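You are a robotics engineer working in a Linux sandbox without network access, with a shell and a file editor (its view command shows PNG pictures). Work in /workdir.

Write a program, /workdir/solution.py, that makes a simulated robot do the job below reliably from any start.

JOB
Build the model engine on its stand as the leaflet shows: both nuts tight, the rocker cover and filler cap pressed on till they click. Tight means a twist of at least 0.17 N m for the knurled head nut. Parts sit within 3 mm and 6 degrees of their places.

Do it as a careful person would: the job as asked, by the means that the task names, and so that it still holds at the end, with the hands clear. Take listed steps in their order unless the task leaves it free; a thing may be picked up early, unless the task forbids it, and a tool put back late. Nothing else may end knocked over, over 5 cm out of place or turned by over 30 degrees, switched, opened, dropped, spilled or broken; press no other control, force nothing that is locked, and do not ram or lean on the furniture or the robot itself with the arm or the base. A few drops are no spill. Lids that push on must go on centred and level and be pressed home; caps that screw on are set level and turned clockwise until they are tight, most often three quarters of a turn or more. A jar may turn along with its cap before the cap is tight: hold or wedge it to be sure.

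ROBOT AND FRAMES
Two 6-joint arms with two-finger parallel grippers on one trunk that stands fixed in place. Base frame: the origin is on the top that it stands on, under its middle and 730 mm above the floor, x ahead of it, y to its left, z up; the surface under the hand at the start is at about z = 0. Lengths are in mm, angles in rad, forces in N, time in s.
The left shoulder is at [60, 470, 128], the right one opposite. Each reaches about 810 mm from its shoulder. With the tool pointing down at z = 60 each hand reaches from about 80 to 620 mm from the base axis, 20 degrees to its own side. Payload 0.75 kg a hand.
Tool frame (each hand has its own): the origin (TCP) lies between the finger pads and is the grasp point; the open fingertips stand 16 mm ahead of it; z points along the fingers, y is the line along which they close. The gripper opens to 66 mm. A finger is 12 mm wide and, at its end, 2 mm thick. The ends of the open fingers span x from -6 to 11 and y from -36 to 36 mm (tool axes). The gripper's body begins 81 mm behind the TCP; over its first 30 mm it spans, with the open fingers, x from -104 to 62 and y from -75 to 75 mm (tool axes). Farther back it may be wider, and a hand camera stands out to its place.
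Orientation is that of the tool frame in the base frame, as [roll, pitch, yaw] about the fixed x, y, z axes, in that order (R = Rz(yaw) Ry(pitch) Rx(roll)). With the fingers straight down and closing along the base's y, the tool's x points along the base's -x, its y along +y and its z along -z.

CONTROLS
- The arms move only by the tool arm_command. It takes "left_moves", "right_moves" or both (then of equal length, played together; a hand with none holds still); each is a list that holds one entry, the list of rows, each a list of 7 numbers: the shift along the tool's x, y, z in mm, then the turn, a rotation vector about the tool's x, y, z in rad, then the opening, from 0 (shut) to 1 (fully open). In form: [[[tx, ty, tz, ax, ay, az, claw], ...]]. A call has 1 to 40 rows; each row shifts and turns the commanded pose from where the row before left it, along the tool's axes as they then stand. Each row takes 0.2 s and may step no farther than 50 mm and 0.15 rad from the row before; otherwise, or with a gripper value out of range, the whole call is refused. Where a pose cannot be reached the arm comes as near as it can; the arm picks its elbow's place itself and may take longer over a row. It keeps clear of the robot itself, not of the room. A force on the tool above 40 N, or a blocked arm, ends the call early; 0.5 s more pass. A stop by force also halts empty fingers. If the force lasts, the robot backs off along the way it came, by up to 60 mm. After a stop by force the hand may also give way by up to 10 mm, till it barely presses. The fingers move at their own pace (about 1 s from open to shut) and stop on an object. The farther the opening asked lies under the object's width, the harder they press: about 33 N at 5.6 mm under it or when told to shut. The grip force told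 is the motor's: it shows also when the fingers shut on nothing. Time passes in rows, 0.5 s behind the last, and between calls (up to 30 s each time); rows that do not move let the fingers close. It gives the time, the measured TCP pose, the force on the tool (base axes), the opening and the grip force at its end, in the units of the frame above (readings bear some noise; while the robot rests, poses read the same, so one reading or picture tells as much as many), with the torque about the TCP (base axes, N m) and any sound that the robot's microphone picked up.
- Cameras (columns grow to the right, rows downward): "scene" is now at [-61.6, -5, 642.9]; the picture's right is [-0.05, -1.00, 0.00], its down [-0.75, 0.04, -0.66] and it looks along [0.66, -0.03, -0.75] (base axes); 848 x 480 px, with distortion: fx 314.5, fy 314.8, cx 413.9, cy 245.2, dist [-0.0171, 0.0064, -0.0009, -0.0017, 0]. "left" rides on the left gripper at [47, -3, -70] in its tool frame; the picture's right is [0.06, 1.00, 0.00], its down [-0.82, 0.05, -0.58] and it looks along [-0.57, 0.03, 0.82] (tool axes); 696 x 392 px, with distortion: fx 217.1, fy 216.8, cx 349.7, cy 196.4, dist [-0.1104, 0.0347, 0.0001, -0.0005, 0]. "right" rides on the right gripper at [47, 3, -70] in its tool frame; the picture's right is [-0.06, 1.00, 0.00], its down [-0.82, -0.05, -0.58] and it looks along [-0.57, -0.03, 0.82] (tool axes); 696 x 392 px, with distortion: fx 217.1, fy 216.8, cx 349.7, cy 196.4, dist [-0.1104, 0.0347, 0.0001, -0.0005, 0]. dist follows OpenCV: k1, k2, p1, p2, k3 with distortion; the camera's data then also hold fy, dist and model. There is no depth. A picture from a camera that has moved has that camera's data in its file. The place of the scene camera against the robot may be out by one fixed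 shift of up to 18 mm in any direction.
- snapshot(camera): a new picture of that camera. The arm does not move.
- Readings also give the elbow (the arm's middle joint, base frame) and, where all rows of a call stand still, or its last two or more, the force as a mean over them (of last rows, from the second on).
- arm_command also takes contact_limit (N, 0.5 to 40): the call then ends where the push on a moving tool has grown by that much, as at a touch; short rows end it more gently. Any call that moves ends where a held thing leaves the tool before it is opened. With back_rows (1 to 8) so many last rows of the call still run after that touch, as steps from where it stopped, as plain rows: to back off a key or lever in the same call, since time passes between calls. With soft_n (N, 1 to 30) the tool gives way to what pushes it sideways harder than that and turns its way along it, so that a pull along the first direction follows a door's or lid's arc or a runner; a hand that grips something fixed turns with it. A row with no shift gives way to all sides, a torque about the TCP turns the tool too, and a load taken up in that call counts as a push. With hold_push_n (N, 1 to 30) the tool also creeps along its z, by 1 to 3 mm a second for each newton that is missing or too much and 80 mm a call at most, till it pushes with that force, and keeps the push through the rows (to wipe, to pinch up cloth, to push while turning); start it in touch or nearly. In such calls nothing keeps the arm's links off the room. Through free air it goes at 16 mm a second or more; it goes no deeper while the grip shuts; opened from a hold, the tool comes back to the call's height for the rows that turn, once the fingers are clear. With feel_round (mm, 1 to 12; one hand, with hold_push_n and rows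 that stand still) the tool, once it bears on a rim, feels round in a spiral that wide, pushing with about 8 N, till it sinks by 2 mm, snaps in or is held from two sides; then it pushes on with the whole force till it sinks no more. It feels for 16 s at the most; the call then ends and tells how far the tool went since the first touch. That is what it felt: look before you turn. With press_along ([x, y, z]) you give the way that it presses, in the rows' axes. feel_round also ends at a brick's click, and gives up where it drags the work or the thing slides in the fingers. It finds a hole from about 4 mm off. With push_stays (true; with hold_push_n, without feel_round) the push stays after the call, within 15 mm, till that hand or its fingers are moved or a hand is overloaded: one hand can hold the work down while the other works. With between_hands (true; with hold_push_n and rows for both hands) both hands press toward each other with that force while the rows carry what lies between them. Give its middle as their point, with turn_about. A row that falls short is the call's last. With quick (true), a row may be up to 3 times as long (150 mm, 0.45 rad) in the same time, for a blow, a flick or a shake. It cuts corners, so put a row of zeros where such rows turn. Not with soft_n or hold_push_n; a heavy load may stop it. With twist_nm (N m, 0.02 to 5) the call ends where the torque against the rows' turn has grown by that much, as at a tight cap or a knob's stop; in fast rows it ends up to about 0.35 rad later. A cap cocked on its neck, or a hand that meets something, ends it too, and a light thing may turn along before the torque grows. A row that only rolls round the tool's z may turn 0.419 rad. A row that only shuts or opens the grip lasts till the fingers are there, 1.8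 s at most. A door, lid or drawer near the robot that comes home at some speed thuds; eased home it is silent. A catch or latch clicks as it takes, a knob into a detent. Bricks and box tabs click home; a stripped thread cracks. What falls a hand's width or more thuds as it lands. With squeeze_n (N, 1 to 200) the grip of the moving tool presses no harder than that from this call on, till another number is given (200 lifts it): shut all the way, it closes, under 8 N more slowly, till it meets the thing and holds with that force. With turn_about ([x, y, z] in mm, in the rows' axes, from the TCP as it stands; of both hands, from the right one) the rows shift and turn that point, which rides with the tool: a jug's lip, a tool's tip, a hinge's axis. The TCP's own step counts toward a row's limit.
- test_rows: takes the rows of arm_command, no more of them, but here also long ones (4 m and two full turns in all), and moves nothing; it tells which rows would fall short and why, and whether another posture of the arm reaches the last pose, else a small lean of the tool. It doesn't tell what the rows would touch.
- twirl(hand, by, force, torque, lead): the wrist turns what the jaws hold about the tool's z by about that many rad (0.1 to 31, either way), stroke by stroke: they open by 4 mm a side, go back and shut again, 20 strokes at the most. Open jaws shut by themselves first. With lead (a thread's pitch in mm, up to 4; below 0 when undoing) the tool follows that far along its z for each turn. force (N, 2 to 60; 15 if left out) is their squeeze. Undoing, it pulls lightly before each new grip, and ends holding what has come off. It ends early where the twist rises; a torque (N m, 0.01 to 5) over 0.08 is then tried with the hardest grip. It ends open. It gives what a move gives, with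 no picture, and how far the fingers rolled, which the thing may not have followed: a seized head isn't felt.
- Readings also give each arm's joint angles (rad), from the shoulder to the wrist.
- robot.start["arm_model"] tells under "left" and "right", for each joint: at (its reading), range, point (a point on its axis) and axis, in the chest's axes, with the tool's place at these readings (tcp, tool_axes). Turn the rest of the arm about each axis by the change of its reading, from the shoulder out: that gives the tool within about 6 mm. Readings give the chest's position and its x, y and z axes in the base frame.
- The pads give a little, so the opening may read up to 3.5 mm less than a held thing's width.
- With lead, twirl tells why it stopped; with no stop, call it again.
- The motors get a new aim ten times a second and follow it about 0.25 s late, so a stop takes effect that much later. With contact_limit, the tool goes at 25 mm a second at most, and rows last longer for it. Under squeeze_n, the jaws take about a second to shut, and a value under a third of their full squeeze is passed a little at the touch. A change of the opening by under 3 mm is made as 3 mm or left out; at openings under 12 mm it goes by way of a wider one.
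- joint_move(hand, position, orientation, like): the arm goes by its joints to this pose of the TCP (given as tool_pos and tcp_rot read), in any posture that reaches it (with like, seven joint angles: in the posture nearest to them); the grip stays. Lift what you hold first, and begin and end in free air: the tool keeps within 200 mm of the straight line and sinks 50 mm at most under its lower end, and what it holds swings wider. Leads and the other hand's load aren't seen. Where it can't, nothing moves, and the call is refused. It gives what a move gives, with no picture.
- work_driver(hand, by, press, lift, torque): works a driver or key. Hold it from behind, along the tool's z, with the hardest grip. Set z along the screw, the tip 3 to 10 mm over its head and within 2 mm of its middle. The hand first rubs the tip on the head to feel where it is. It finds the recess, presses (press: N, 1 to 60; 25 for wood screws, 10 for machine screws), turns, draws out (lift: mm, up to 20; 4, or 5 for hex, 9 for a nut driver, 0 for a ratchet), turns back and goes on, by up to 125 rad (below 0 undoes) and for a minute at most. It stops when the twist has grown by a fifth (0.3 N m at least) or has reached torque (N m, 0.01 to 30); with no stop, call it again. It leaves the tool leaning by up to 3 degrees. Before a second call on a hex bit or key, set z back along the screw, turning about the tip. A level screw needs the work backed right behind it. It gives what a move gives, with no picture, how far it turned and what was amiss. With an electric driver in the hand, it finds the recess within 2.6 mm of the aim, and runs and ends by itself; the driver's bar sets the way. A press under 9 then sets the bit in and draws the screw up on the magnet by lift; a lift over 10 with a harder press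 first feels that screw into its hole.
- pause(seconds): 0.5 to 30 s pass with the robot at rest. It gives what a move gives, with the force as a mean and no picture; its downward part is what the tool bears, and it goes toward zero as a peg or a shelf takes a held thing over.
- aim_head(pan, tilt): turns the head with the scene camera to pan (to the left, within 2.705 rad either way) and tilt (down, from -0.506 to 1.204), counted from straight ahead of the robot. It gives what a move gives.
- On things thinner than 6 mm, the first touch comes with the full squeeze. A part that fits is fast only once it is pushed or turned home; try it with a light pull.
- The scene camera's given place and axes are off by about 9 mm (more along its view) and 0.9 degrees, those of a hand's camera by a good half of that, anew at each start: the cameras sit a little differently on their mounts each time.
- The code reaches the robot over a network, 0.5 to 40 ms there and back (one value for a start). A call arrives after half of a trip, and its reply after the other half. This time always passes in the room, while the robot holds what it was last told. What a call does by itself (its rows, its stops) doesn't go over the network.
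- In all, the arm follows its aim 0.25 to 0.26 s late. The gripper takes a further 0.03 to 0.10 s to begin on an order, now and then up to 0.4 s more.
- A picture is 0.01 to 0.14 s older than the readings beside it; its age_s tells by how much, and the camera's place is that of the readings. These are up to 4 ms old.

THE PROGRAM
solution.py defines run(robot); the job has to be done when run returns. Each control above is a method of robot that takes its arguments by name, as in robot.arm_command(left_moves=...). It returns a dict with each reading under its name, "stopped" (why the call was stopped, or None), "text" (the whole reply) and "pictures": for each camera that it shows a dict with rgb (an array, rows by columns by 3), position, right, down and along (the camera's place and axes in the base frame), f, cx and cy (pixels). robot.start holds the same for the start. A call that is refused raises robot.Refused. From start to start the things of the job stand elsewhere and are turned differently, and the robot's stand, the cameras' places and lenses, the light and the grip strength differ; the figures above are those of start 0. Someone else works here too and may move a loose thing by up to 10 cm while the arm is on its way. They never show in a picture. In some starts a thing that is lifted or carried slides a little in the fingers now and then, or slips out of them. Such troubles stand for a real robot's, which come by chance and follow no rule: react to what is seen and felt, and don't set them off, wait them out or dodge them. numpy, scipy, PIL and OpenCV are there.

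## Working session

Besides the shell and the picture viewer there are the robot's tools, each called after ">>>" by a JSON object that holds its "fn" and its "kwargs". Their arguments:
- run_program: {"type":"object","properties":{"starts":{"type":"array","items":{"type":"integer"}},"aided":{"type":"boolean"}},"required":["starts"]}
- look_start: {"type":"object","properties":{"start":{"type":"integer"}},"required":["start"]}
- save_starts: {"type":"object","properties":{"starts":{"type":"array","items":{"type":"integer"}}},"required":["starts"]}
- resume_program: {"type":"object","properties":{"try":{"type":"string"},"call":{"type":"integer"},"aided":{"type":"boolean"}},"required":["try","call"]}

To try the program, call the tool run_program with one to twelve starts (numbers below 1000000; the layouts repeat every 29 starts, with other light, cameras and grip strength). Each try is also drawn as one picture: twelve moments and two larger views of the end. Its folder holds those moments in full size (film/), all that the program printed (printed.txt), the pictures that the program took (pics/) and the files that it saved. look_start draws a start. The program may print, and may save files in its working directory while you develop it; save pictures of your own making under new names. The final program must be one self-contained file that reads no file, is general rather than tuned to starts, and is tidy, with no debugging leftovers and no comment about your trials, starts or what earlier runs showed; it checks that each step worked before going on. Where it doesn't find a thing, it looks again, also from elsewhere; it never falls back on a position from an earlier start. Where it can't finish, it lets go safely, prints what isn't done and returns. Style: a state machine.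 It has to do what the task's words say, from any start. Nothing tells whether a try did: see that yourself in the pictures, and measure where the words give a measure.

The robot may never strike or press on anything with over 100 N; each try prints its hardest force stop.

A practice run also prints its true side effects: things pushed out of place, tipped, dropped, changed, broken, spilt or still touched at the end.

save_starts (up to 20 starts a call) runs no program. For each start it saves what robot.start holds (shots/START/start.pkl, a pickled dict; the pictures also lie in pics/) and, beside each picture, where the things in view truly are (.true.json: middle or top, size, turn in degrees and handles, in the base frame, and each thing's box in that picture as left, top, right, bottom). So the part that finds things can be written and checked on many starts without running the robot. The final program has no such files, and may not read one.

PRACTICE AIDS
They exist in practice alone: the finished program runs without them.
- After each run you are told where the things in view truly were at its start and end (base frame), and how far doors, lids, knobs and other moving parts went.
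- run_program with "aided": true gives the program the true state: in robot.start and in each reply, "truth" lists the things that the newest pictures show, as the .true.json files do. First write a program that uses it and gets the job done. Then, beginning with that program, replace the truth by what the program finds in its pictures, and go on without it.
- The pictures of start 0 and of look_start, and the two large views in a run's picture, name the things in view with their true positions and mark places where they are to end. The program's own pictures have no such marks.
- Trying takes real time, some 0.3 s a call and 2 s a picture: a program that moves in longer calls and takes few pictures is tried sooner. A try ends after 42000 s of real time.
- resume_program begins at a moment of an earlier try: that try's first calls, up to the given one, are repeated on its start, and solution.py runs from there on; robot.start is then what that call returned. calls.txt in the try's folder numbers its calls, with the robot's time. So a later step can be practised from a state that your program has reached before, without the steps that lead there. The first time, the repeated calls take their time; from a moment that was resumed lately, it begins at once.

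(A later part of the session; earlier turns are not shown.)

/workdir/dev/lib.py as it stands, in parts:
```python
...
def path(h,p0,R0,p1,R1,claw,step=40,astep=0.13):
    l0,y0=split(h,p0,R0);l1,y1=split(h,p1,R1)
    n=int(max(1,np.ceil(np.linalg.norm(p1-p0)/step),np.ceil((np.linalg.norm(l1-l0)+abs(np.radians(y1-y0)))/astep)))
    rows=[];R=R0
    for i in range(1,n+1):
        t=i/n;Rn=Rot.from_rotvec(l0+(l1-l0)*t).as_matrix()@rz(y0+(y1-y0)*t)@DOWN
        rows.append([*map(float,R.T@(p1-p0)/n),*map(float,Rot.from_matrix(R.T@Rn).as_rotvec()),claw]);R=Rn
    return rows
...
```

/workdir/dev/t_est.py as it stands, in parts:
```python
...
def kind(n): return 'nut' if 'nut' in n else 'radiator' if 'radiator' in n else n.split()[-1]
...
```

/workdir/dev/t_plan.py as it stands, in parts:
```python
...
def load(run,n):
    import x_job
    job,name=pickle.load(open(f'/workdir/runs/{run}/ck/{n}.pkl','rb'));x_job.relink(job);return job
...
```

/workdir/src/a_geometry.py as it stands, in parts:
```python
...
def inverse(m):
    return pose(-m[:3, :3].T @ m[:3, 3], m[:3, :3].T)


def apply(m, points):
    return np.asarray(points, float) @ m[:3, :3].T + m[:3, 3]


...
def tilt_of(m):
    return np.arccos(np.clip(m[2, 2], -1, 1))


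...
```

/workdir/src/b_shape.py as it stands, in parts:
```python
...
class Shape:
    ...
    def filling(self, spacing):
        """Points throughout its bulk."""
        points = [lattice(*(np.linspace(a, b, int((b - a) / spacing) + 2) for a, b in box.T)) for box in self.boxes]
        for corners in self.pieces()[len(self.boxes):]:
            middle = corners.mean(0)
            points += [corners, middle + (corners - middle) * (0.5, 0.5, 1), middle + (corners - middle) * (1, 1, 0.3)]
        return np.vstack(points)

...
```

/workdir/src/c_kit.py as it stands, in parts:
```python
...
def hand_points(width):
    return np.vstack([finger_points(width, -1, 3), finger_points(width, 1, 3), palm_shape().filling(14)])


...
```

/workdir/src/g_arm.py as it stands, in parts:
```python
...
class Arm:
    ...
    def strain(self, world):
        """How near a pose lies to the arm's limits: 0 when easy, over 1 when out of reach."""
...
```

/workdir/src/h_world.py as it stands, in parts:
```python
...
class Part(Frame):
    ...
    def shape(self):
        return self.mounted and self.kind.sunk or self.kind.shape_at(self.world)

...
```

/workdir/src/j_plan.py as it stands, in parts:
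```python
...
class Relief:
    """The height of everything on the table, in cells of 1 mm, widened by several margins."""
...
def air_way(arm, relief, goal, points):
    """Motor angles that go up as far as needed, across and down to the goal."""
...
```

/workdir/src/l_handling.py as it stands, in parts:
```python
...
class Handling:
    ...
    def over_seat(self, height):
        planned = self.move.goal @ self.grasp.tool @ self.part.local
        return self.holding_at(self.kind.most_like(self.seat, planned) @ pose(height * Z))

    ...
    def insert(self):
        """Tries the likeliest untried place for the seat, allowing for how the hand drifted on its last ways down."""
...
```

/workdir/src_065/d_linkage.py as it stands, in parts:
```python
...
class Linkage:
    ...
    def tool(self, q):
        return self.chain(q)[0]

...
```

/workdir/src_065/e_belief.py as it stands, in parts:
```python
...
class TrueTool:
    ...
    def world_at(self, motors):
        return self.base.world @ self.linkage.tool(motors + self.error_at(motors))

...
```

```bash
cd /workdir; for s in 461 463 465 468; do echo "=== $s"; dev/brief.sh 067_start$s; done; grep -n -A60 "DROPPED" runs/067_start468/log.txt | tail -75 | cut -c1-250
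```

```text
=== 461
++++++ SEARCH[27,t56]i+i+i+i+i+i+i+i+i+iiiiii+
[79] adiator l0.6 [0,0]  !!injected drop RECOVER[95,t186] SEARCH[98,t194]i+ !!the radiator is out of reach RECOVER[268,t210] SEARCH[268,t210]i+ !!the radiator is out of reach RECOVER[402,t238] SEARCH[402,t238]i+ !!the radiator is out of reach RECOVER[490,t274]
STOPPED BY TEST
Given up (the radiator is out of reach). Not done: radiator, block, head, rocker cover
[490] block l2.2 [20,20]  !!injected drop RECOVER[509,t317] SEARCH[512,t325]i+
[519] block l2.2 [20,20] aa t4.3/0.2 t0.3/0.3 t-6.7/0.0 end 0.8 [0.2 -0.6] 0.5 |0.88
[569] head r1.4 [10,10]  !!injected drop RECOVER[588,t434] SEARCH[591,t442]i+
[597] head r5.3 [19,10] aa t-1.2/0.5 t-4.8/0.9 t-10.9/1.9 end 10.1 [1.3 -0.] 0.6 RIM-23.4 a t3.8/0.3 t-1.9/0.1 t-7.6/0.3 end 8.8 [1.1 -0.3] 1.7 RIM-24.7 a t4.4/0.4 t-1.5/0.3 t-5.3/0.5 t-10.4/0.8 end 9.6 [0.5 -1.] 0.6 RIM-23.9 a t10.9/0.7 RIM0.3 aaa t3.5/0.1 t-1.9/0.2 t-7.4/0.3 end 8.3 [0.5 -1.] 1.9 RIM-25.2 aa t10.6/0.8 RIM-0.0 aaaa t10.5/0.8 RIM0.0 a t6.7/3.4 RIM-3.8 a t10.7/0.6 RIM0.2 a t-0.8/0.4 t-6.4/0.5 end 9.0 [1.5 -0.4] 1.1 RIM-24.5  !!the head would not go onto its seat RECOVER[817,t688] SET_DOWN[819,t691] SEARCH[827,t701]i+
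[833] head r5.2 [20,10] a t5.0/0.2 t-0.7/0.2 t-5.0/1.7 t-9.9/2.2 end -1.0 [0.9 -0.4] 0.1 |0.78
[895] r cover r0.9 [1,0]  THUD !!injected drop RECOVER[913,t801] SEARCH[916,t807]i+
[950] r cover r9.6 [27,53]  SET_DOWN[961,t835]
[970] r cover r2.9 [50,40] aa SNAP end 0.1 [0.1 0.9] 0.0 |0.88 FINISH[1001,t887]
The engine is built.
END 1002 891.0 1401 146
=== 463
++++++ SEARCH[27,t57]i+i+i+i+i+ii+i+i+i+i+
[54] adiator l2.3 [30,30]  THUD !!injected drop RECOVER[71,t122] SEARCH[74,t130]i+
[138] adiator l8.4 [22,23]  SET_DOWN[150,t170]
[159] adiator r5.4 [50,40] aa RIM-3.3 aaaa RIM-7.8 aa end 0.0 [-0.3 1.4] 1.9 |0.61
[227] block l1.6 [10,10]  !!injected drop RECOVER[246,t282] SEARCH[249,t290]i+
[256] block r10.1 [50,45]  SET_DOWN[267,t323]
[276] block l3.4 [50,40] aaa t3.2/0.1 t-1.8/0.3 t-7.8/0.2 end 1.1 [-0.6 -0.3] 0.5 |0.93
[331] head r0.7 [0,0]  !!injected drop RECOVER[350,t433] SEARCH[353,t441]i+
[360] head r1.0 [0,0] aa t2.2/0.5 t-3.7/0.6 t-10.5/0.5 end -0.7 [-0.1 -0.] 0.5 |0.69
[404] r cover r0.8 [0,0]  !!injected drop RECOVER[422,t540] SEARCH[425,t546]ii+
[437] r cover r5.4 [39,40] a SNAP end 0.1 [0.4 0.1] 0.9 |0.85 FINISH[465,t642]
The engine is built.
END 466 649.5 899 95
=== 465
++++++ SEARCH[27,t56]i+i+i+i+i+i+i+i+i+ii+
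[61] adiator l0.6 [0,0]  !!injected drop RECOVER[77,t142] SEARCH[80,t150]i+
[221] adiator l8.3 [19,7]  SET_DOWN[232,t182]
[241] adiator l3.5 [50,40] aaa end 0.7 [0.8 -1.8] 0.7 |0.93
[273] block l2.2 [20,20]  THUD !!injected drop RECOVER[291,t253] SEARCH[294,t260]i+
[301] block l2.4 [19,20] aaa t4.8/0.1 t-0.4/0.0 t-6.0/0.2 end 0.9 [0.4 -0.8] 0.7 |0.87
[354] head r1.4 [10,10]  THUD !!injected drop RECOVER[373,t366] SEARCH[376,t374]i+
[382] head r2.2 [15,10] aaa t2.7/0.2 t-4.0/0.5 t-9.8/0.5 end -0.4 [0.2 0.7] 0.0 |0.77
[435] r cover r1.8 [20,20]  !!injected drop RECOVER[453,t484] SEARCH[456,t491]i+
[464] r cover r1.8 [20,20] aa SNAP end 0.3 [0.3 -0.] 0.3 |0.87 FINISH[495,t545]
The engine is built.
END 496 549.1 771 81
=== 468
++++++ SEARCH[27,t59]i+i+i+i+i+i+i+i+ii+iiii+
[78] adiator l0.6 [0,0]  !!injected drop RECOVER[95,t192] |0.27 |0.17 |0.38 SEARCH[105,t212]i+
[123] adiator l5.2 [51,40] aaaaaa end 1.3 [0.7 -0.1] 2.2 |0.53 |0.76
[165] block l1.9 [20,20]  !!injected drop RECOVER[184,t312] SEARCH[187,t320]i+
[194] block r2.4 [20,20] aa t4.4/0.1 t-1.8/0.4 t-8.5/0.7 end 0.9 [0.6 0.6] 0.0 |0.88
[245] head r1.4 [10,10]  !!injected drop RECOVER[264,t434] SEARCH[267,t442]i+
[274] head r2.2 [10,10] aa t3.8/0.1 t-1.9/0.1 t-8.5/0.1 end -0.7 [0.7 1.] 0.1 |0.71
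[323] r cover r0.9 [3,0]  !!injected drop RECOVER[341,t555] SEARCH[344,t562]i+
[468] r cover r9.6 [45,45]  SET_DOWN[479,t609]
[490] r cover r2.9 [50,40]  !!the arm fell short RECOVER[503,t641] SET_DOWN[506,t643]
[518] r cover r2.9 [50,40]  !!the arm fell short RECOVER[531,t666] !!the arm fell short RECOVER[537,t669]
STOPPED BY TEST
Given up (the arm fell short). Not done: rocker cover
END 537 668.8 841 97
273-  [320] look r stand:104,0.69,0.8 head:249,0.71,2.0 diator:69,0.70,0.8 gasket:14,0.96,0.0
274-   share 0.71
275-   seated True [-0.4  0.3 -0.1 -0.2 -0.1 -0.2]
276-   seated True [-0.4  0.3 -0.1 -0.2 -0.1 -0.2]
277-== [320] t=530 real=659 CHOOSE rocker cover 
278-== [323] t=530 real=659 PICK rocker cover me [ 205.9 -303.8   18.2] z9.8 y105.6 T2.5 | true [205.0, -304.0, 21.0] [9.0, 33.0] y104.0 T0
279-   move rocker cover right cost 0.9 mounts True lean [3, 0] goal [351.  -42.3 116.1] T0
280-  [325] look r  cover:100,0.87,1.4
281-  [327] look r  cover:111,0.86,1.8
282-  [329] look r  cover:115,0.82,1.6
283-      take [-0.3  0.1 -0.6] [-1.2  0.3  2. ]
284-  [332] look r  cover:95,0.69,2.0
285-  [334] look r  cover:95,0.78,1.2
286-== [334] t=544 real=675 INSERT rocker cover me [ 204.5 -303.3   53.3] z44.8 y105.0 T1.1 | true [203.0, -304.0, 56.0] [44.0, 69.0] y104.0 T0
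287:DROPPED 0.6 me [ 293.5 -152.8  183.4] z179.2 y109.3 T60.5 | true [375.0, -213.0, 26.0] [9.0, 43.0] y-66.0 T90
288-Setback: injected drop
289-== [341] t=555 real=685 RECOVER rocker cover me [ 293.5 -153.   208.6] z204.4 y109.1 T60.5 | true [375.0, -213.0, 26.0] [9.0, 43.0] y-66.0 T90
290-== [344] t=562 real=689 SEARCH rocker cover me [ 293.2 -152.5  208.6] z204.4 y109.2 T60.4 | true [375.0, -213.0, 26.0] [9.0, 43.0] y-66.0 T90
291-  [346] look s board:302,0.98,0.2 stand:232,0.77,0.3 diator:92,0.75,0.2 block:54,0.98,0.7 gasket:224,0.91,0.1 head:274,0.84,1.0
292-  inspect [ 363.3 -182.3   14. ]
293-  [348] look r board:91,0.87,0.5 stand:45,0.71,0.5 head:73,0.64,0.8
294-   sight [('rocker cover', 90, 0.67), ('rocker cover', 64, 0.58), ('rocker cover', 118, 0.56), ('rocker cover', 64, 0.52)]
295-  [350] look r board:47,0.85,0.4 stand:103,0.74,0.9 block:33,0.88,0.5
296-   sight [('rocker cover', 91, 0.63), ('rocker cover', 91, 0.63), ('rocker cover', 90, 0.61), ('rocker cover', 90, 0.61)]
297-  [352] look r board:99,0.84,1.3 stand:104,0.43,1.2!
298-   sight [('rocker cover', 92, 0.72), ('rocker cover', 92, 0.72), ('rocker cover', 92, 0.71), ('rocker cover', 92, 0.71)]
299-  ADOPT rocker cover 0.72 True me [ 377.8 -209.    27.2] z27.5 y114.8 T92.1 | true [375.0, -213.0, 26.0] [9.0, 43.0] y-66.0 T90
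300-== [352] t=587 real=719 CHOOSE rocker cover me [ 377.8 -209.    27.2] z27.5 y114.8 T92.1 | true [375.0, -213.0, 26.0] [9.0, 43.0] y-66.0 T90
301-== [468] t=587 real=735 PICK rocker cover me [ 377.8 -209.    27.2] z27.5 y114.8 T92.1 | true [375.0, -213.0, 26.0] [9.0, 43.0] y-66.0 T90
302-   move rocker cover right cost 9.6 mounts False lean [45, 45] goal [ 268.6 -348.5   48. ] T90
303-  [470] look r  cover:73,0.80,2.5 stand:74,0.51,0.2 head:24,0.58,1.6
304-  [472] look r  cover:82,0.82,0.8 stand:35,0.58,0.5
305-  [474] look r  cover:73,0.87,0.9
306-      take [-0.7  0.1 -0.6] [ 0.4 -0.2  1.8]
307-  [477] look r  cover:39,0.19,2.2!
308-  [479] look r  cover:43,0.37,4.6! stand:28,0.62,0.5
309-== [479] t=609 real=747 SET_DOWN rocker cover me [ 376.9 -208.7   62. ] z62.0 y114.5 T89.9 | true [376.0, -212.0, 62.0] [42.0, 81.0] y-67.0 T102
310-  [481] look r  cover:36,0.51,4.6
311-      sink 4.0 F0 -> 3.2 [ -79.6 -309.2   -0.7] [-0.4 -4.  10.4] 0.4
312-      sink 4.0 F0 -> 2.3 [ -78.8 -309.5   -0.7] [-1.1 -4.4 12.9] 0.3
313-      sink 4.0 F2.5 -> 0.5 [ -77.3 -310.1   -0.7] [ 1.  -1.9 12.8] 0.6
314-      sink 3.5 F0.0 -> -0.2 [ -76.5 -310.    -0.7] [-0.9 -3.5 13.6] 0.3
315-      sink 3.0 F2.5 -> -0.3 [ -76.4 -309.8   -0.7] [-0.9 -3.8 14.4] 0.3
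316-  [490] look r  cover:50,0.79,4.2
317-== [490] t=627 real=784 CHOOSE rocker cover me [ 281.8 -357.5   48.2] z48.2 y-38.5 T90.0 | true [283.0, -358.0, 48.0] [9.0, 87.0] y72.0 T90
318-== [490] t=627 real=784 PICK rocker cover me [ 281.8 -357.5   48.2] z48.2 y-38.5 T90.0 | true [283.0, -358.0, 48.0] [9.0, 87.0] y72.0 T90
319-   move rocker cover right cost 2.9 mounts True lean [50, 40] goal [351.  -41.6 115.8] T0
320-  [492] look r  cover:76,0.73,0.8
321-  [494] look r  cover:98,0.74,0.4
322-  [496] look r  cover:111,0.64,0.5
323-      take [-0.5  1.   0.4] [-0.6 -0.6  1.2]
324-  [499] look r  cover:86,0.54,1.3
325-  [501] look r  cover:87,0.64,0.6
326-== [501] t=639 real=799 INSERT rocker cover me [ 281.4 -356.6   82.1] z82.1 y-81.9 T90.1 | true [283.0, -357.0, 82.0] [43.0, 121.0] y-121.0 T90
327-  [502] look s stand:231,0.78,0.5 diator:92,0.75,0.3 block:54,0.98,0.5 gasket:224,0.91,0.1 head:275,0.83,0.6
328-Setback: the arm fell short
329-== [503] t=641 real=801 RECOVER rocker cover me [ 280.4 -357.1  198.7] z198.6 y20.8 T89.4 | true [283.0, -357.0, 82.0] [43.0, 121.0] y-121.0 T90
330-== [506] t=643 real=803 SET_DOWN rocker cover me [ 279.7 -357.2  202.1] z202.0 y41.9 T89.0 | true [283.0, -357.0, 82.0] [43.0, 121.0] y-121.0 T90
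331-  [509] look r  cover:85,0.60,0.6
332-      sink 4.0 F0 -> 0.6 [ -76.6 -319.4   -0.5] [ 0.9 -0.2  4.4] 0.2
333-      sink 3.6 F0 -> 0.5 [ -76.7 -319.5   -0.5] [ 2.1  1.7 11.4] 0.1
334-      sink 3.5 F2.5 -> 0.5 [ -76.8 -319.5   -0.5] [ 2.5  1.9 13.5] 0.1
335-  [518] look r  cover:99,0.76,0.4
336-== [518] t=654 real=824 CHOOSE rocker cover me [ 281.6 -355.9   48.1] z48.1 y-47.5 T90.0 | true [283.0, -356.0, 48.0] [9.0, 87.0] y71.0 T90
337-== [518] t=654 real=824 PICK rocker cover me [ 281.6 -355.9   48.1] z48.1 y-47.5 T90.0 | true [283.0, -356.0, 48.0] [9.0, 87.0] y71.0 T90
338-   move rocker cover right cost 2.9 mounts True lean [50, 40] goal [351.  -41.5 115.8] T0
339-  [520] look r  cover:71,0.68,0.3
340-  [522] look r  cover:95,0.74,0.5
341-  [524] look r  cover:111,0.65,0.6
342-      take [-0.3 -0.4 -0.2] [ 1.5 -0.3  1.5]
343-  [527] look r  cover:85,0.61,0.7
344-  [529] look r  cover:85,0.64,0.2
345-== [529] t=664 real=836 INSERT rocker cover me [ 282.2 -357.2   82.9] z82.9 y-75.2 T90.1 | true [284.0, -358.0, 83.0] [44.0, 122.0] y163.0 T90
346-  [530] look s stand:250,0.80,0.3 diator:92,0.75,0.3 block:54,0.98,0.3 gasket:224,0.91,0.1 head:275,0.83,0.4
347-Setback: the arm fell short
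```

```bash
cd /workdir && cat > /tmp/r.py <<'E'
import sys;sys.path.insert(0,'/workdir/dev')
from t_plan import *
np.set_printoptions(precision=2)
calls,_=pickle.load(open('runs/067_start468/rec.pkl','rb'))
c=[c for c in calls if c[0]==503][0];print(c[3]['text'][:900])
job=load('067_start468',501);h=job.handling;arm=h.arm
pts=np.vstack([hand_points(round(arm.width)),apply(h.part.local,h.kind.shape.filling(10))])
for q in air_way(arm,Relief(job.world,h.part),h.over_seat(37),pts): print(q,arm.tool.world_at(q)[:3,3],round(arm.strain(arm.tool.world_at(q)),2))
print(pickle.load(open('shots/5000/start.pkl','rb'))['arm_model']['right']['range'])
E
python3 /tmp/r.py; grep -n -B8 -A3 "fell short" runs/065_start471/log.txt runs/066_start449/log.txt | cut -c1-230; sed -n '/\[597\].*PICK/,/RIM\|rim/p' runs/067_start461/log.txt | cut -c1-220; cat dev/mont.py
```

```text
clock: 640.8
left_tool_pos: [274.0, 375.7, 228.9]
left_tcp_rot: [-3.139, 0.04, 3.107]
left_wrist_force: [3.0, -1.8, 1.2]
left_moment: [0.03, -0.03, -0.05]
left_width: 65.7
left_finger_force: 0.1
left_joint angles: [0.424, -0.44, 0.0, 1.998, -0.01, 1.545, 0.389]
left_elbow: [-7.0, 500.0, 424.9]
right_tool_pos: [289.0, -354.4, 205.2]
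right_tcp_rot: [-3.115, -0.871, -2.608]
right_wrist_force: [-0.4, -0.3, -2.2]
right_moment: [-0.02, -0.14, -0.04]
right_width: 32.8
right_finger_force: 32.9
right_joint angles: [0.506, 0.202, 0.0, 1.623, -0.059, 2.185, -0.052]
right_elbow: [164.3, -412.1, 409.9]
right hand out of reach, approached as far as the arm can: row 4 (row 4: joint 5 at its end (1 is at the shoulder); short by 12.0 mm and 0.0 rad)
right joints allow a turn about the tool's z of: [2.967, -2.967]
chest position: [0.1, -0.0, 128.2]
chest axes: [[1.0, 0.0, 0.0], [0.0, 1.0, 0.0], [0.0, 0.0,
[ 0.51  0.54  1.59 -0.05  1.89 -0.03] [ 290.84 -350.42  103.6 ] 0.0
[ 0.51  0.49  1.55 -0.05  1.99 -0.04] [ 290.78 -350.46  136.59] 0.0
[ 0.51  0.44  1.48 -0.06  2.11 -0.05] [ 290.82 -350.44  176.15] 0.16
[ 0.51  0.4   1.39 -0.06  2.23 -0.06] [ 290.85 -350.43  215.72] 2.59
[ 0.52  0.39  1.37 -0.03  2.19 -0.1 ] [ 294.35 -338.66  215.27] 1.87
[ 0.54  0.39  1.36  0.01  2.11 -0.16] [ 299.13 -322.26  205.11] 0.28
[ 0.55  0.39  1.36  0.05  2.03 -0.22] [ 303.94 -304.4   196.25] 0.0
[ 0.57  0.39  1.35  0.1   1.95 -0.28] [ 308.71 -285.21  188.82] 0.0
[ 0.59  0.39  1.35  0.14  1.87 -0.34] [ 313.43 -264.81  182.97] 0.0
[ 0.61  0.39  1.34  0.18  1.79 -0.41] [ 318.03 -243.35  178.81] 0.0
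[ 0.63  0.39  1.34  0.23  1.7  -0.47] [ 322.5  -220.99  176.47] 0.0
[ 0.64  0.39  1.33  0.27  1.62 -0.53] [ 326.82 -197.9   176.06] 0.0
[ 0.66  0.39  1.33  0.32  1.53 -0.6 ] [ 330.97 -174.28  177.66] 0.0
[ 0.68  0.39  1.32  0.36  1.44 -0.67] [ 334.96 -150.35  181.36] 0.0
[ 0.7   0.39  1.32  0.41  1.35 -0.73] [ 338.79 -126.34  187.21] 0.0
[ 0.72  0.39  1.31  0.46  1.26 -0.8 ] [ 342.5  -102.5   195.26] 0.0
[ 0.74  0.39  1.3   0.51  1.16 -0.87] [346.12 -79.11 205.5 ] 0.0
[ 0.77  0.39  1.3   0.56  1.07 -0.95] [349.71 -56.48 217.93] 0.0
[ 0.77  0.41  1.35  0.61  0.96 -1.03] [351.3  -46.78 202.04] 0.0
[ 0.77  0.42  1.41  0.64  0.91 -1.08] [351.31 -46.77 178.95] 0.0
[ 0.77  0.43  1.42  0.65  0.89 -1.1 ] [351.3  -46.8  172.35] 0.0
[[-3.05433, 3.05433], [-1.81514, 1.22173], [0.0, 0.0], [0.03491, 3.10669], [-3.05433, 3.05433], [-1.8326, 2.19911], [-3.05433, 3.05433]]
runs/065_start471/log.txt-125-   move oil filter left cost 5.3 mounts False lean [43, 45] goal [282.6 173.2   8.9] T0
runs/065_start471/log.txt-126-  [185] look l filter:69,0.80,1.2 stand:18,0.84,1.1
runs/065_start471/log.txt-127-  [187] look l filter:70,0.75,1.0
runs/065_start471/log.txt-128-  [189] look l filter:66,0.68,0.8
runs/065_start471/log.txt-129-      take [-1.5 -0.1 -0. ] [0.4 0.  2.2]
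runs/065_start471/log.txt-130-  [192] look l filter:38,0.75,1.7
runs/065_start471/log.txt-131-  [194] look l filter:38,0.73,0.7
runs/065_start471/log.txt-132-== [194] t=213 real=305 SET_DOWN oil filter me [177.3 103.3  46.5] z46.2 y172.6 T88.9 | true [176.0, 103.0, 46.0] [33.0, 58.0] y-91.0 T90
runs/065_start471/log.txt:133:Setback: the arm fell short
runs/065_start471/log.txt-134-== [195] t=216 real=308 RECOVER oil filter me [205.7 137.5 284.6] z275.5 y141.4 T57.7 | true [176.0, 103.0, 46.0] [33.0, 58.0] y-91.0 T90
runs/065_start471/log.txt-135-== [198] t=219 real=310 SET_DOWN oil filter me [206.1 137.4 285.7] z276.6 y140.8 T57.6 | true [176.0, 103.0, 46.0] [33.0, 58.0] y-91.0 T90
runs/065_start471/log.txt-136-  [201] look l filter:37,0.73,0.4
--
runs/066_start449/log.txt-88-  [103] look l board:136,0.91,0.6 stand:247,0.70,0.9 gasket:221,0.26,1.4!
runs/066_start449/log.txt-89-  [108] look r  cover:120,0.91,0.6
runs/066_start449/log.txt-90-  [110] look r  cover:120,0.91,0.3
runs/066_start449/log.txt-91-  [112] look r  cover:120,0.85,0.6
runs/066_start449/log.txt-92-      take [0.7 0.1 0.1] [0.  0.2 2.2]
runs/066_start449/log.txt-93-  [115] look r  cover:95,0.80,0.9
runs/066_start449/log.txt-94-  [117] look r  cover:95,0.79,0.4
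runs/066_start449/log.txt-95-  [119] arm_command None {'heard': 'thud'}
runs/066_start449/log.txt:96:ERR rocker cover the arm fell short
runs/066_start449/log.txt-97-END 123 195.9 214 21
== [597] t=459 real=577 PICK head me [ 433.4 -103.4   33.2] z21.3 y-94.4 T16.8 | true [441.0, -103.0, 38.0] [4.0, 73.0] y-95.0 T17
   move head right cost 5.3 mounts True lean [19, 10] goal [355.6 -47.1  96.3] T0
  [599] look r head:273,0.77,0.6 stand:45,0.87,0.8 block:131,0.91,1.9
  [601] look r head:258,0.78,0.5 stand:34,0.86,0.7 block:85,0.86,1.2
  [603] look r head:270,0.73,0.3 stand:31,0.81,0.7 block:29,0.93,1.6
      take [-1.2 -0.5 -1.9] [-4.5 -3.5  2. ]
  [606] look r head:242,0.35,2.2! stand:29,0.88,0.3
  [608] look r head:249,0.45,6.1! stand:33,0.93,1.0 block:81,0.83,0.9
== [608] t=480 real=603 INSERT head me [ 434.  -104.1   66.3] z54.4 y-94.1 T16.9 | true [442.0, -104.0, 77.0] [56.0, 98.0] y-93.0 T2
  [609] look s stand:316,0.78,0.5 diator:150,0.61,0.1 block:195,0.91,0.7 gasket:224,0.85,0.3  cover:120,0.91,0.1
  [611] look r head:251,0.35,3.5! stand:145,0.77,0.2 block:17,0.79,1.0
  [613] look r head:249,0.68,8.1 stand:170,0.78,0.2 block:32,0.86,1.4
  [615] look r head:249,0.64,1.8 stand:130,0.78,0.1 block:60,0.91,1.0
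  [620] look r head:249,0.64,0.9 stand:150,0.76,0.2 block:23,0.75,0.2
  [621] look s head:128,0.69,0.7 stand:297,0.75,0.5 diator:150,0.61,0.1 block:108,0.69,0.5 gasket:224,0.87,0.4  cover:120,0.90,0.1
  [623] look r head:249,0.66,0.5 stand:151,0.76,0.1 block:22,0.82,0.2
   align [0. 0. 0.] [-0.  -0.8  0. ] 0.1 4.6
  [625] look r head:249,0.65,0.4 stand:150,0.75,0.2 block:27,0.75,0.1
   align [0. 0. 0.] [-0.4 -0.1 -0. ] 0.2 4.6
      sink 5.0 F0 -> 34.1 [-0.7 -0.4 -0. ] [6.2 7.8 0.4] 0.1
      sink 5.0 F0 -> 32.6 [ 0.8 -0.6  0. ] [3.1 4.  0.6] 0.4
      sink 5.0 F2.5 -> 21.7 [ 0.1 -1.1  0. ] [-4.3 -5.4 -0.8] 0.7
  [629] look r head:249,0.64,0.3 stand:147,0.77,0.1 block:26,0.72,0.4
   thread -1.2 0.5 [ 0.2 -0.9  0. ]
  [631] look r head:249,0.65,0.6 stand:146,0.78,0.2 block:25,0.72,0.2
   thread -4.8 0.9 [ 0.2 -0.5  0. ]
  [633] look r head:235,0.61,0.4 stand:145,0.76,0.0 block:25,0.61,0.4
   thread -10.9 1.9 [ 0.7 -0.6  0. ]
      sink 12.0 F0 -> 10.8 [ 1.2 -0.1  0. ] [5.2 6.2 5.8] 0.8
      sink 6.0 F2.5 -> 10.7 [1.3 0.2 0. ] [-6.5 -9.2  4.8] 0.5
      sink 6.0 F5.0 -> 10.6 [1.4 0.3 0. ] [-3.2 -2.6 11.4] 0.5
      sink 5.0 F0 -> 11.0 [1.3 0.3 0. ] [0.7 2.2 1.8] 0.1
      sink 5.0 F2.5 -> 10.7 [1.3 0.4 0. ] [5.2 7.6 6. ] 0.4
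      sink 5.0 F5.0 -> 10.4 [1.2 0.4 0. ] [-0.5  0.1 11.7] 0.4
      sink 5.0 F10.0 -> 10.3 [1.4 0.3 0. ] [ 0.8 -1.4 19.2] 0.3
      sink 5.0 F15.0 -> 10.0 [1.4 0.4 0. ] [ 0.7 -0.4 23.9] 0.5
  [642] look r head:233,0.59,0.7 stand:148,0.76,0.2
   end 10.1 [ 1.3 -0.   0. ] 0.6
  [643] look r head:232,0.58,0.3 stand:147,0.77,0.1
   rim -23.4 [ 1.3 -0.   0. ] -> -23.4 [ 1.3 -0.   0. ] -0.1
# mont.py RUN calls... [-s scale] [-c x0,y0,x1,y1] [-n cols]: montage of a run's pictures -> pics/a.png
import sys,glob,cv2,numpy as np
a=sys.argv[1:];opt={}
for k in('-s','-c','-n'):
    if k in a: i=a.index(k);opt[k]=a[i+1];del a[i:i+2]
ims=[]
L=[l.split() for l in open(f'/workdir/runs/{a[0]}/calls.txt')];snaps=[int(l[0]) for l in L if l[-1]=='snapshot']
F=sorted((f for f in glob.glob(f'/workdir/runs/{a[0]}/pics/*.png') if '/000_' not in f),key=lambda f:int(f.split('/')[-1].split('_')[0]));F=dict(zip(snaps[::-1],F[::-1]))
for n in a[1:]:
    for f in [F[int(n)]]:
        im=cv2.imread(f)
        if '-c' in opt: x0,y0,x1,y1=map(int,opt['-c'].split(','));im=im[y0:y1,x0:x1]
        else: im=cv2.resize(im,(696,392))
        s=float(opt.get('-s',1));im=cv2.resize(im,None,fx=s,fy=s,interpolation=cv2.INTER_CUBIC if s>1 else cv2.INTER_AREA)
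        cv2.putText(im,n+f.split('_')[-1][0],(4,14),0,.5,(0,255,255),1);ims.append(im)
c=int(opt.get('-n',2))
while len(ims)%c: ims.append(ims[0]*0)
cv2.imwrite('/workdir/pics/a.png',np.vstack([np.hstack(ims[i:i+c]) for i in range(0,len(ims),c)]))
```

```bash
cd /workdir && python3 dev/mont.py 067_start461 603 606 608 642 100 102 2>&1 || grep -n snapshot runs/067_start461/calls.txt | sed -n 40,60p; cat > /tmp/r.py <<'E'
import sys;sys.path.insert(0,'/workdir/dev')
from t_plan import *
calls,views=pickle.load(open('runs/067_start461/rec.pkl','rb'))
for c in calls:
    if 602<=c[0]<=608: print(c[0],c[1],c[3].get('right_tool_pos'),c[3].get('right_width'),c[3].get('right_wrist_force'),[ (t['centre'],t['tilt'],t['foot_top_z']) for t in c[4] or [] if 'cylinder' in t['name']])
job=load('067_start461',819);h=job.handling;print(apply(inverse(h.part.local),TIP*Z),tilt_of(h.part.local)/DEG,apply(h.grasp.tool,TIP*Z))
E
python3 /tmp/r.py
```

```text
602 arm_command [442.0, -61.7, 49.3] 66.0 [6.9, 5.9, 1.0] [([441.0, -103.0, 38.0], 17, [4.0, 73.0])]
603 snapshot None None None [([441.0, -103.0, 38.0], 17, [4.0, 73.0])]
604 arm_command [438.2, -62.1, 35.8] 66.0 [-4.5, -3.5, 2.0] [([441.0, -103.0, 43.0], 4, [20.0, 65.0])]
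605 arm_command [438.6, -61.7, 35.7] 52.5 [0.9, 0.2, 1.6] [([441.0, -103.0, 43.0], 2, [22.0, 64.0])]
606 snapshot None None None [([441.0, -103.0, 43.0], 2, [22.0, 64.0])]
607 arm_command [439.2, -61.8, 68.9] 52.5 [2.1, 0.8, -2.7] [([442.0, -104.0, 77.0], 2, [56.0, 98.0])]
608 snapshot None None None [([442.0, -104.0, 77.0], 2, [56.0, 98.0])]
[-42.3  -3.6  -4.7] 161.85862627021964 [-42.    0.    2.4]
```

View /workdir/pics/a.png

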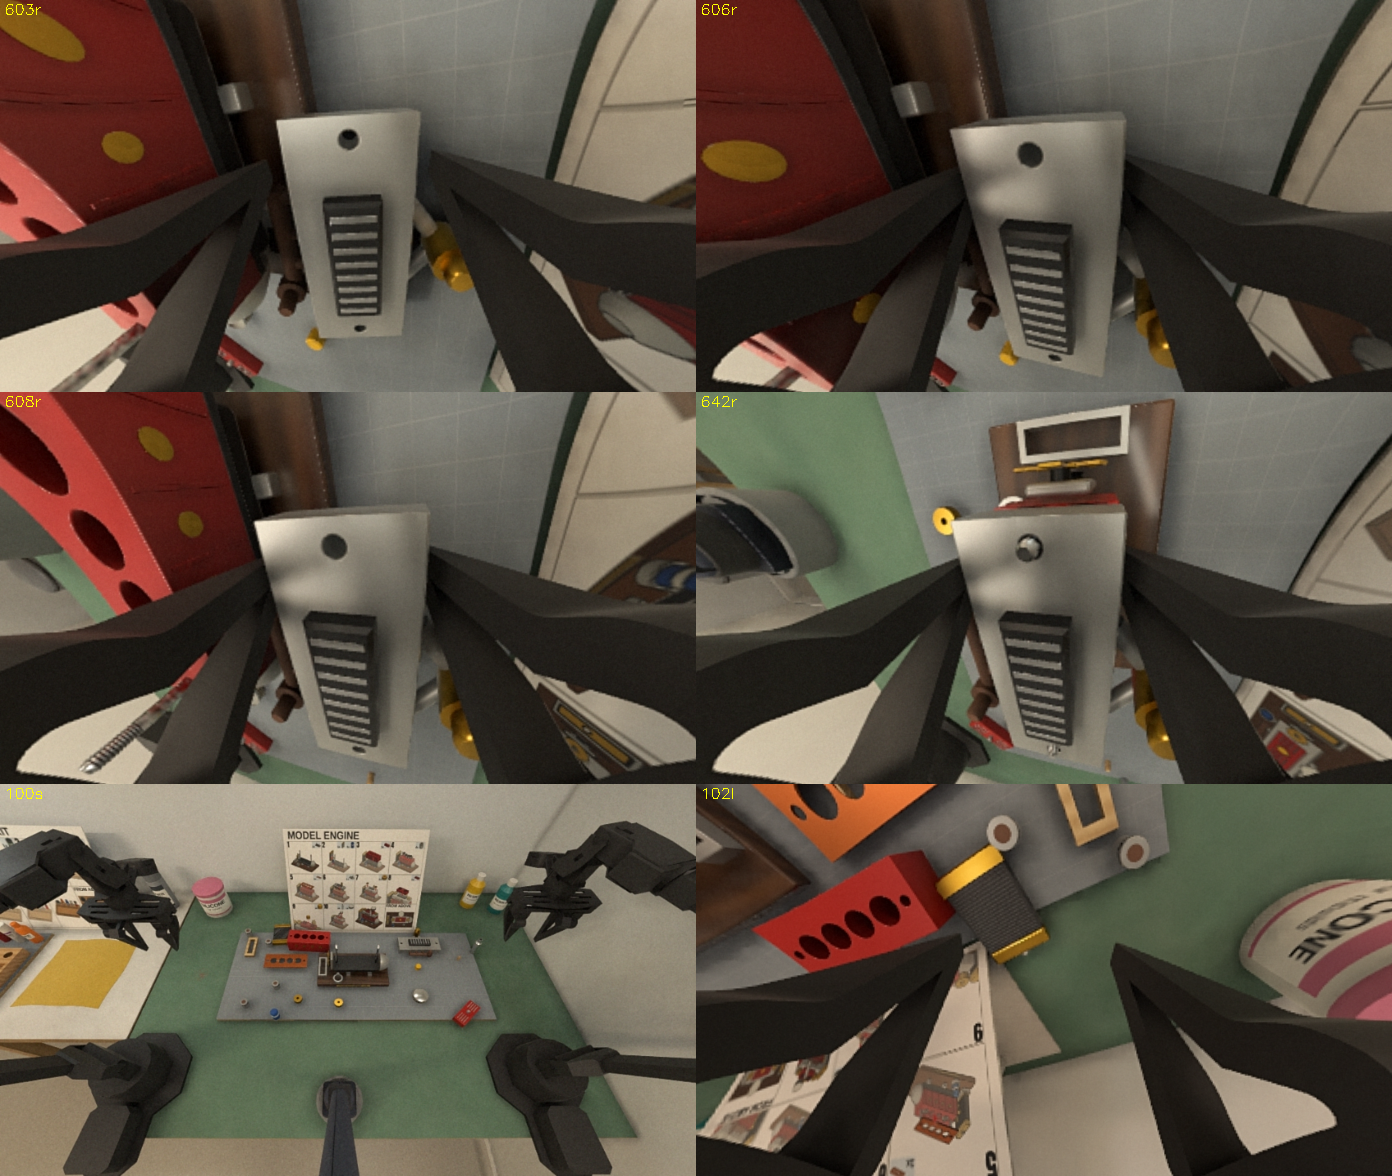

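```bash
cd /workdir && ls && wc -l src/*.py
```

```text
dev
pics
runs
shots
sol_054.py
solution.py
solution_043.py.bak
src
src_023
src_041
src_043
src_050
src_051
src_054
src_064
src_065
start0
   112 src/a_geometry.py
   131 src/b_shape.py
   449 src/c_kit.py
    51 src/d_linkage.py
   166 src/e_belief.py
   189 src/f_picture.py
   214 src/g_arm.py
   163 src/h_world.py
   259 src/i_finding.py
   397 src/j_plan.py
   200 src/k_scout.py
   453 src/l_handling.py
   191 src/m_job.py
  2975 total
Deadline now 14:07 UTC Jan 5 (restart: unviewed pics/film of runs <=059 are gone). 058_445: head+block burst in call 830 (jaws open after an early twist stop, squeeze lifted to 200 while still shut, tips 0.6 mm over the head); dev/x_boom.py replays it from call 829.
445 cause shown (061-063): fingertip touched the head and caught as the jaws opened; opening in 3 mm steps is harmless, squeeze limit does not help.
064: stepwise opening, clear_of_head check, deep head grasp, gasket tips on board (src_064)
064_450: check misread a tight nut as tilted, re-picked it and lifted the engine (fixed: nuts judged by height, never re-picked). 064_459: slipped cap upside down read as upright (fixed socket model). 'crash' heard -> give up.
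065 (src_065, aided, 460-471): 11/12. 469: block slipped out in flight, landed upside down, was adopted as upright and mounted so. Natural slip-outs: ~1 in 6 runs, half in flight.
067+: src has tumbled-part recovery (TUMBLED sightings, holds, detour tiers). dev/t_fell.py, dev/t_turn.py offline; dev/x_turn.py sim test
```

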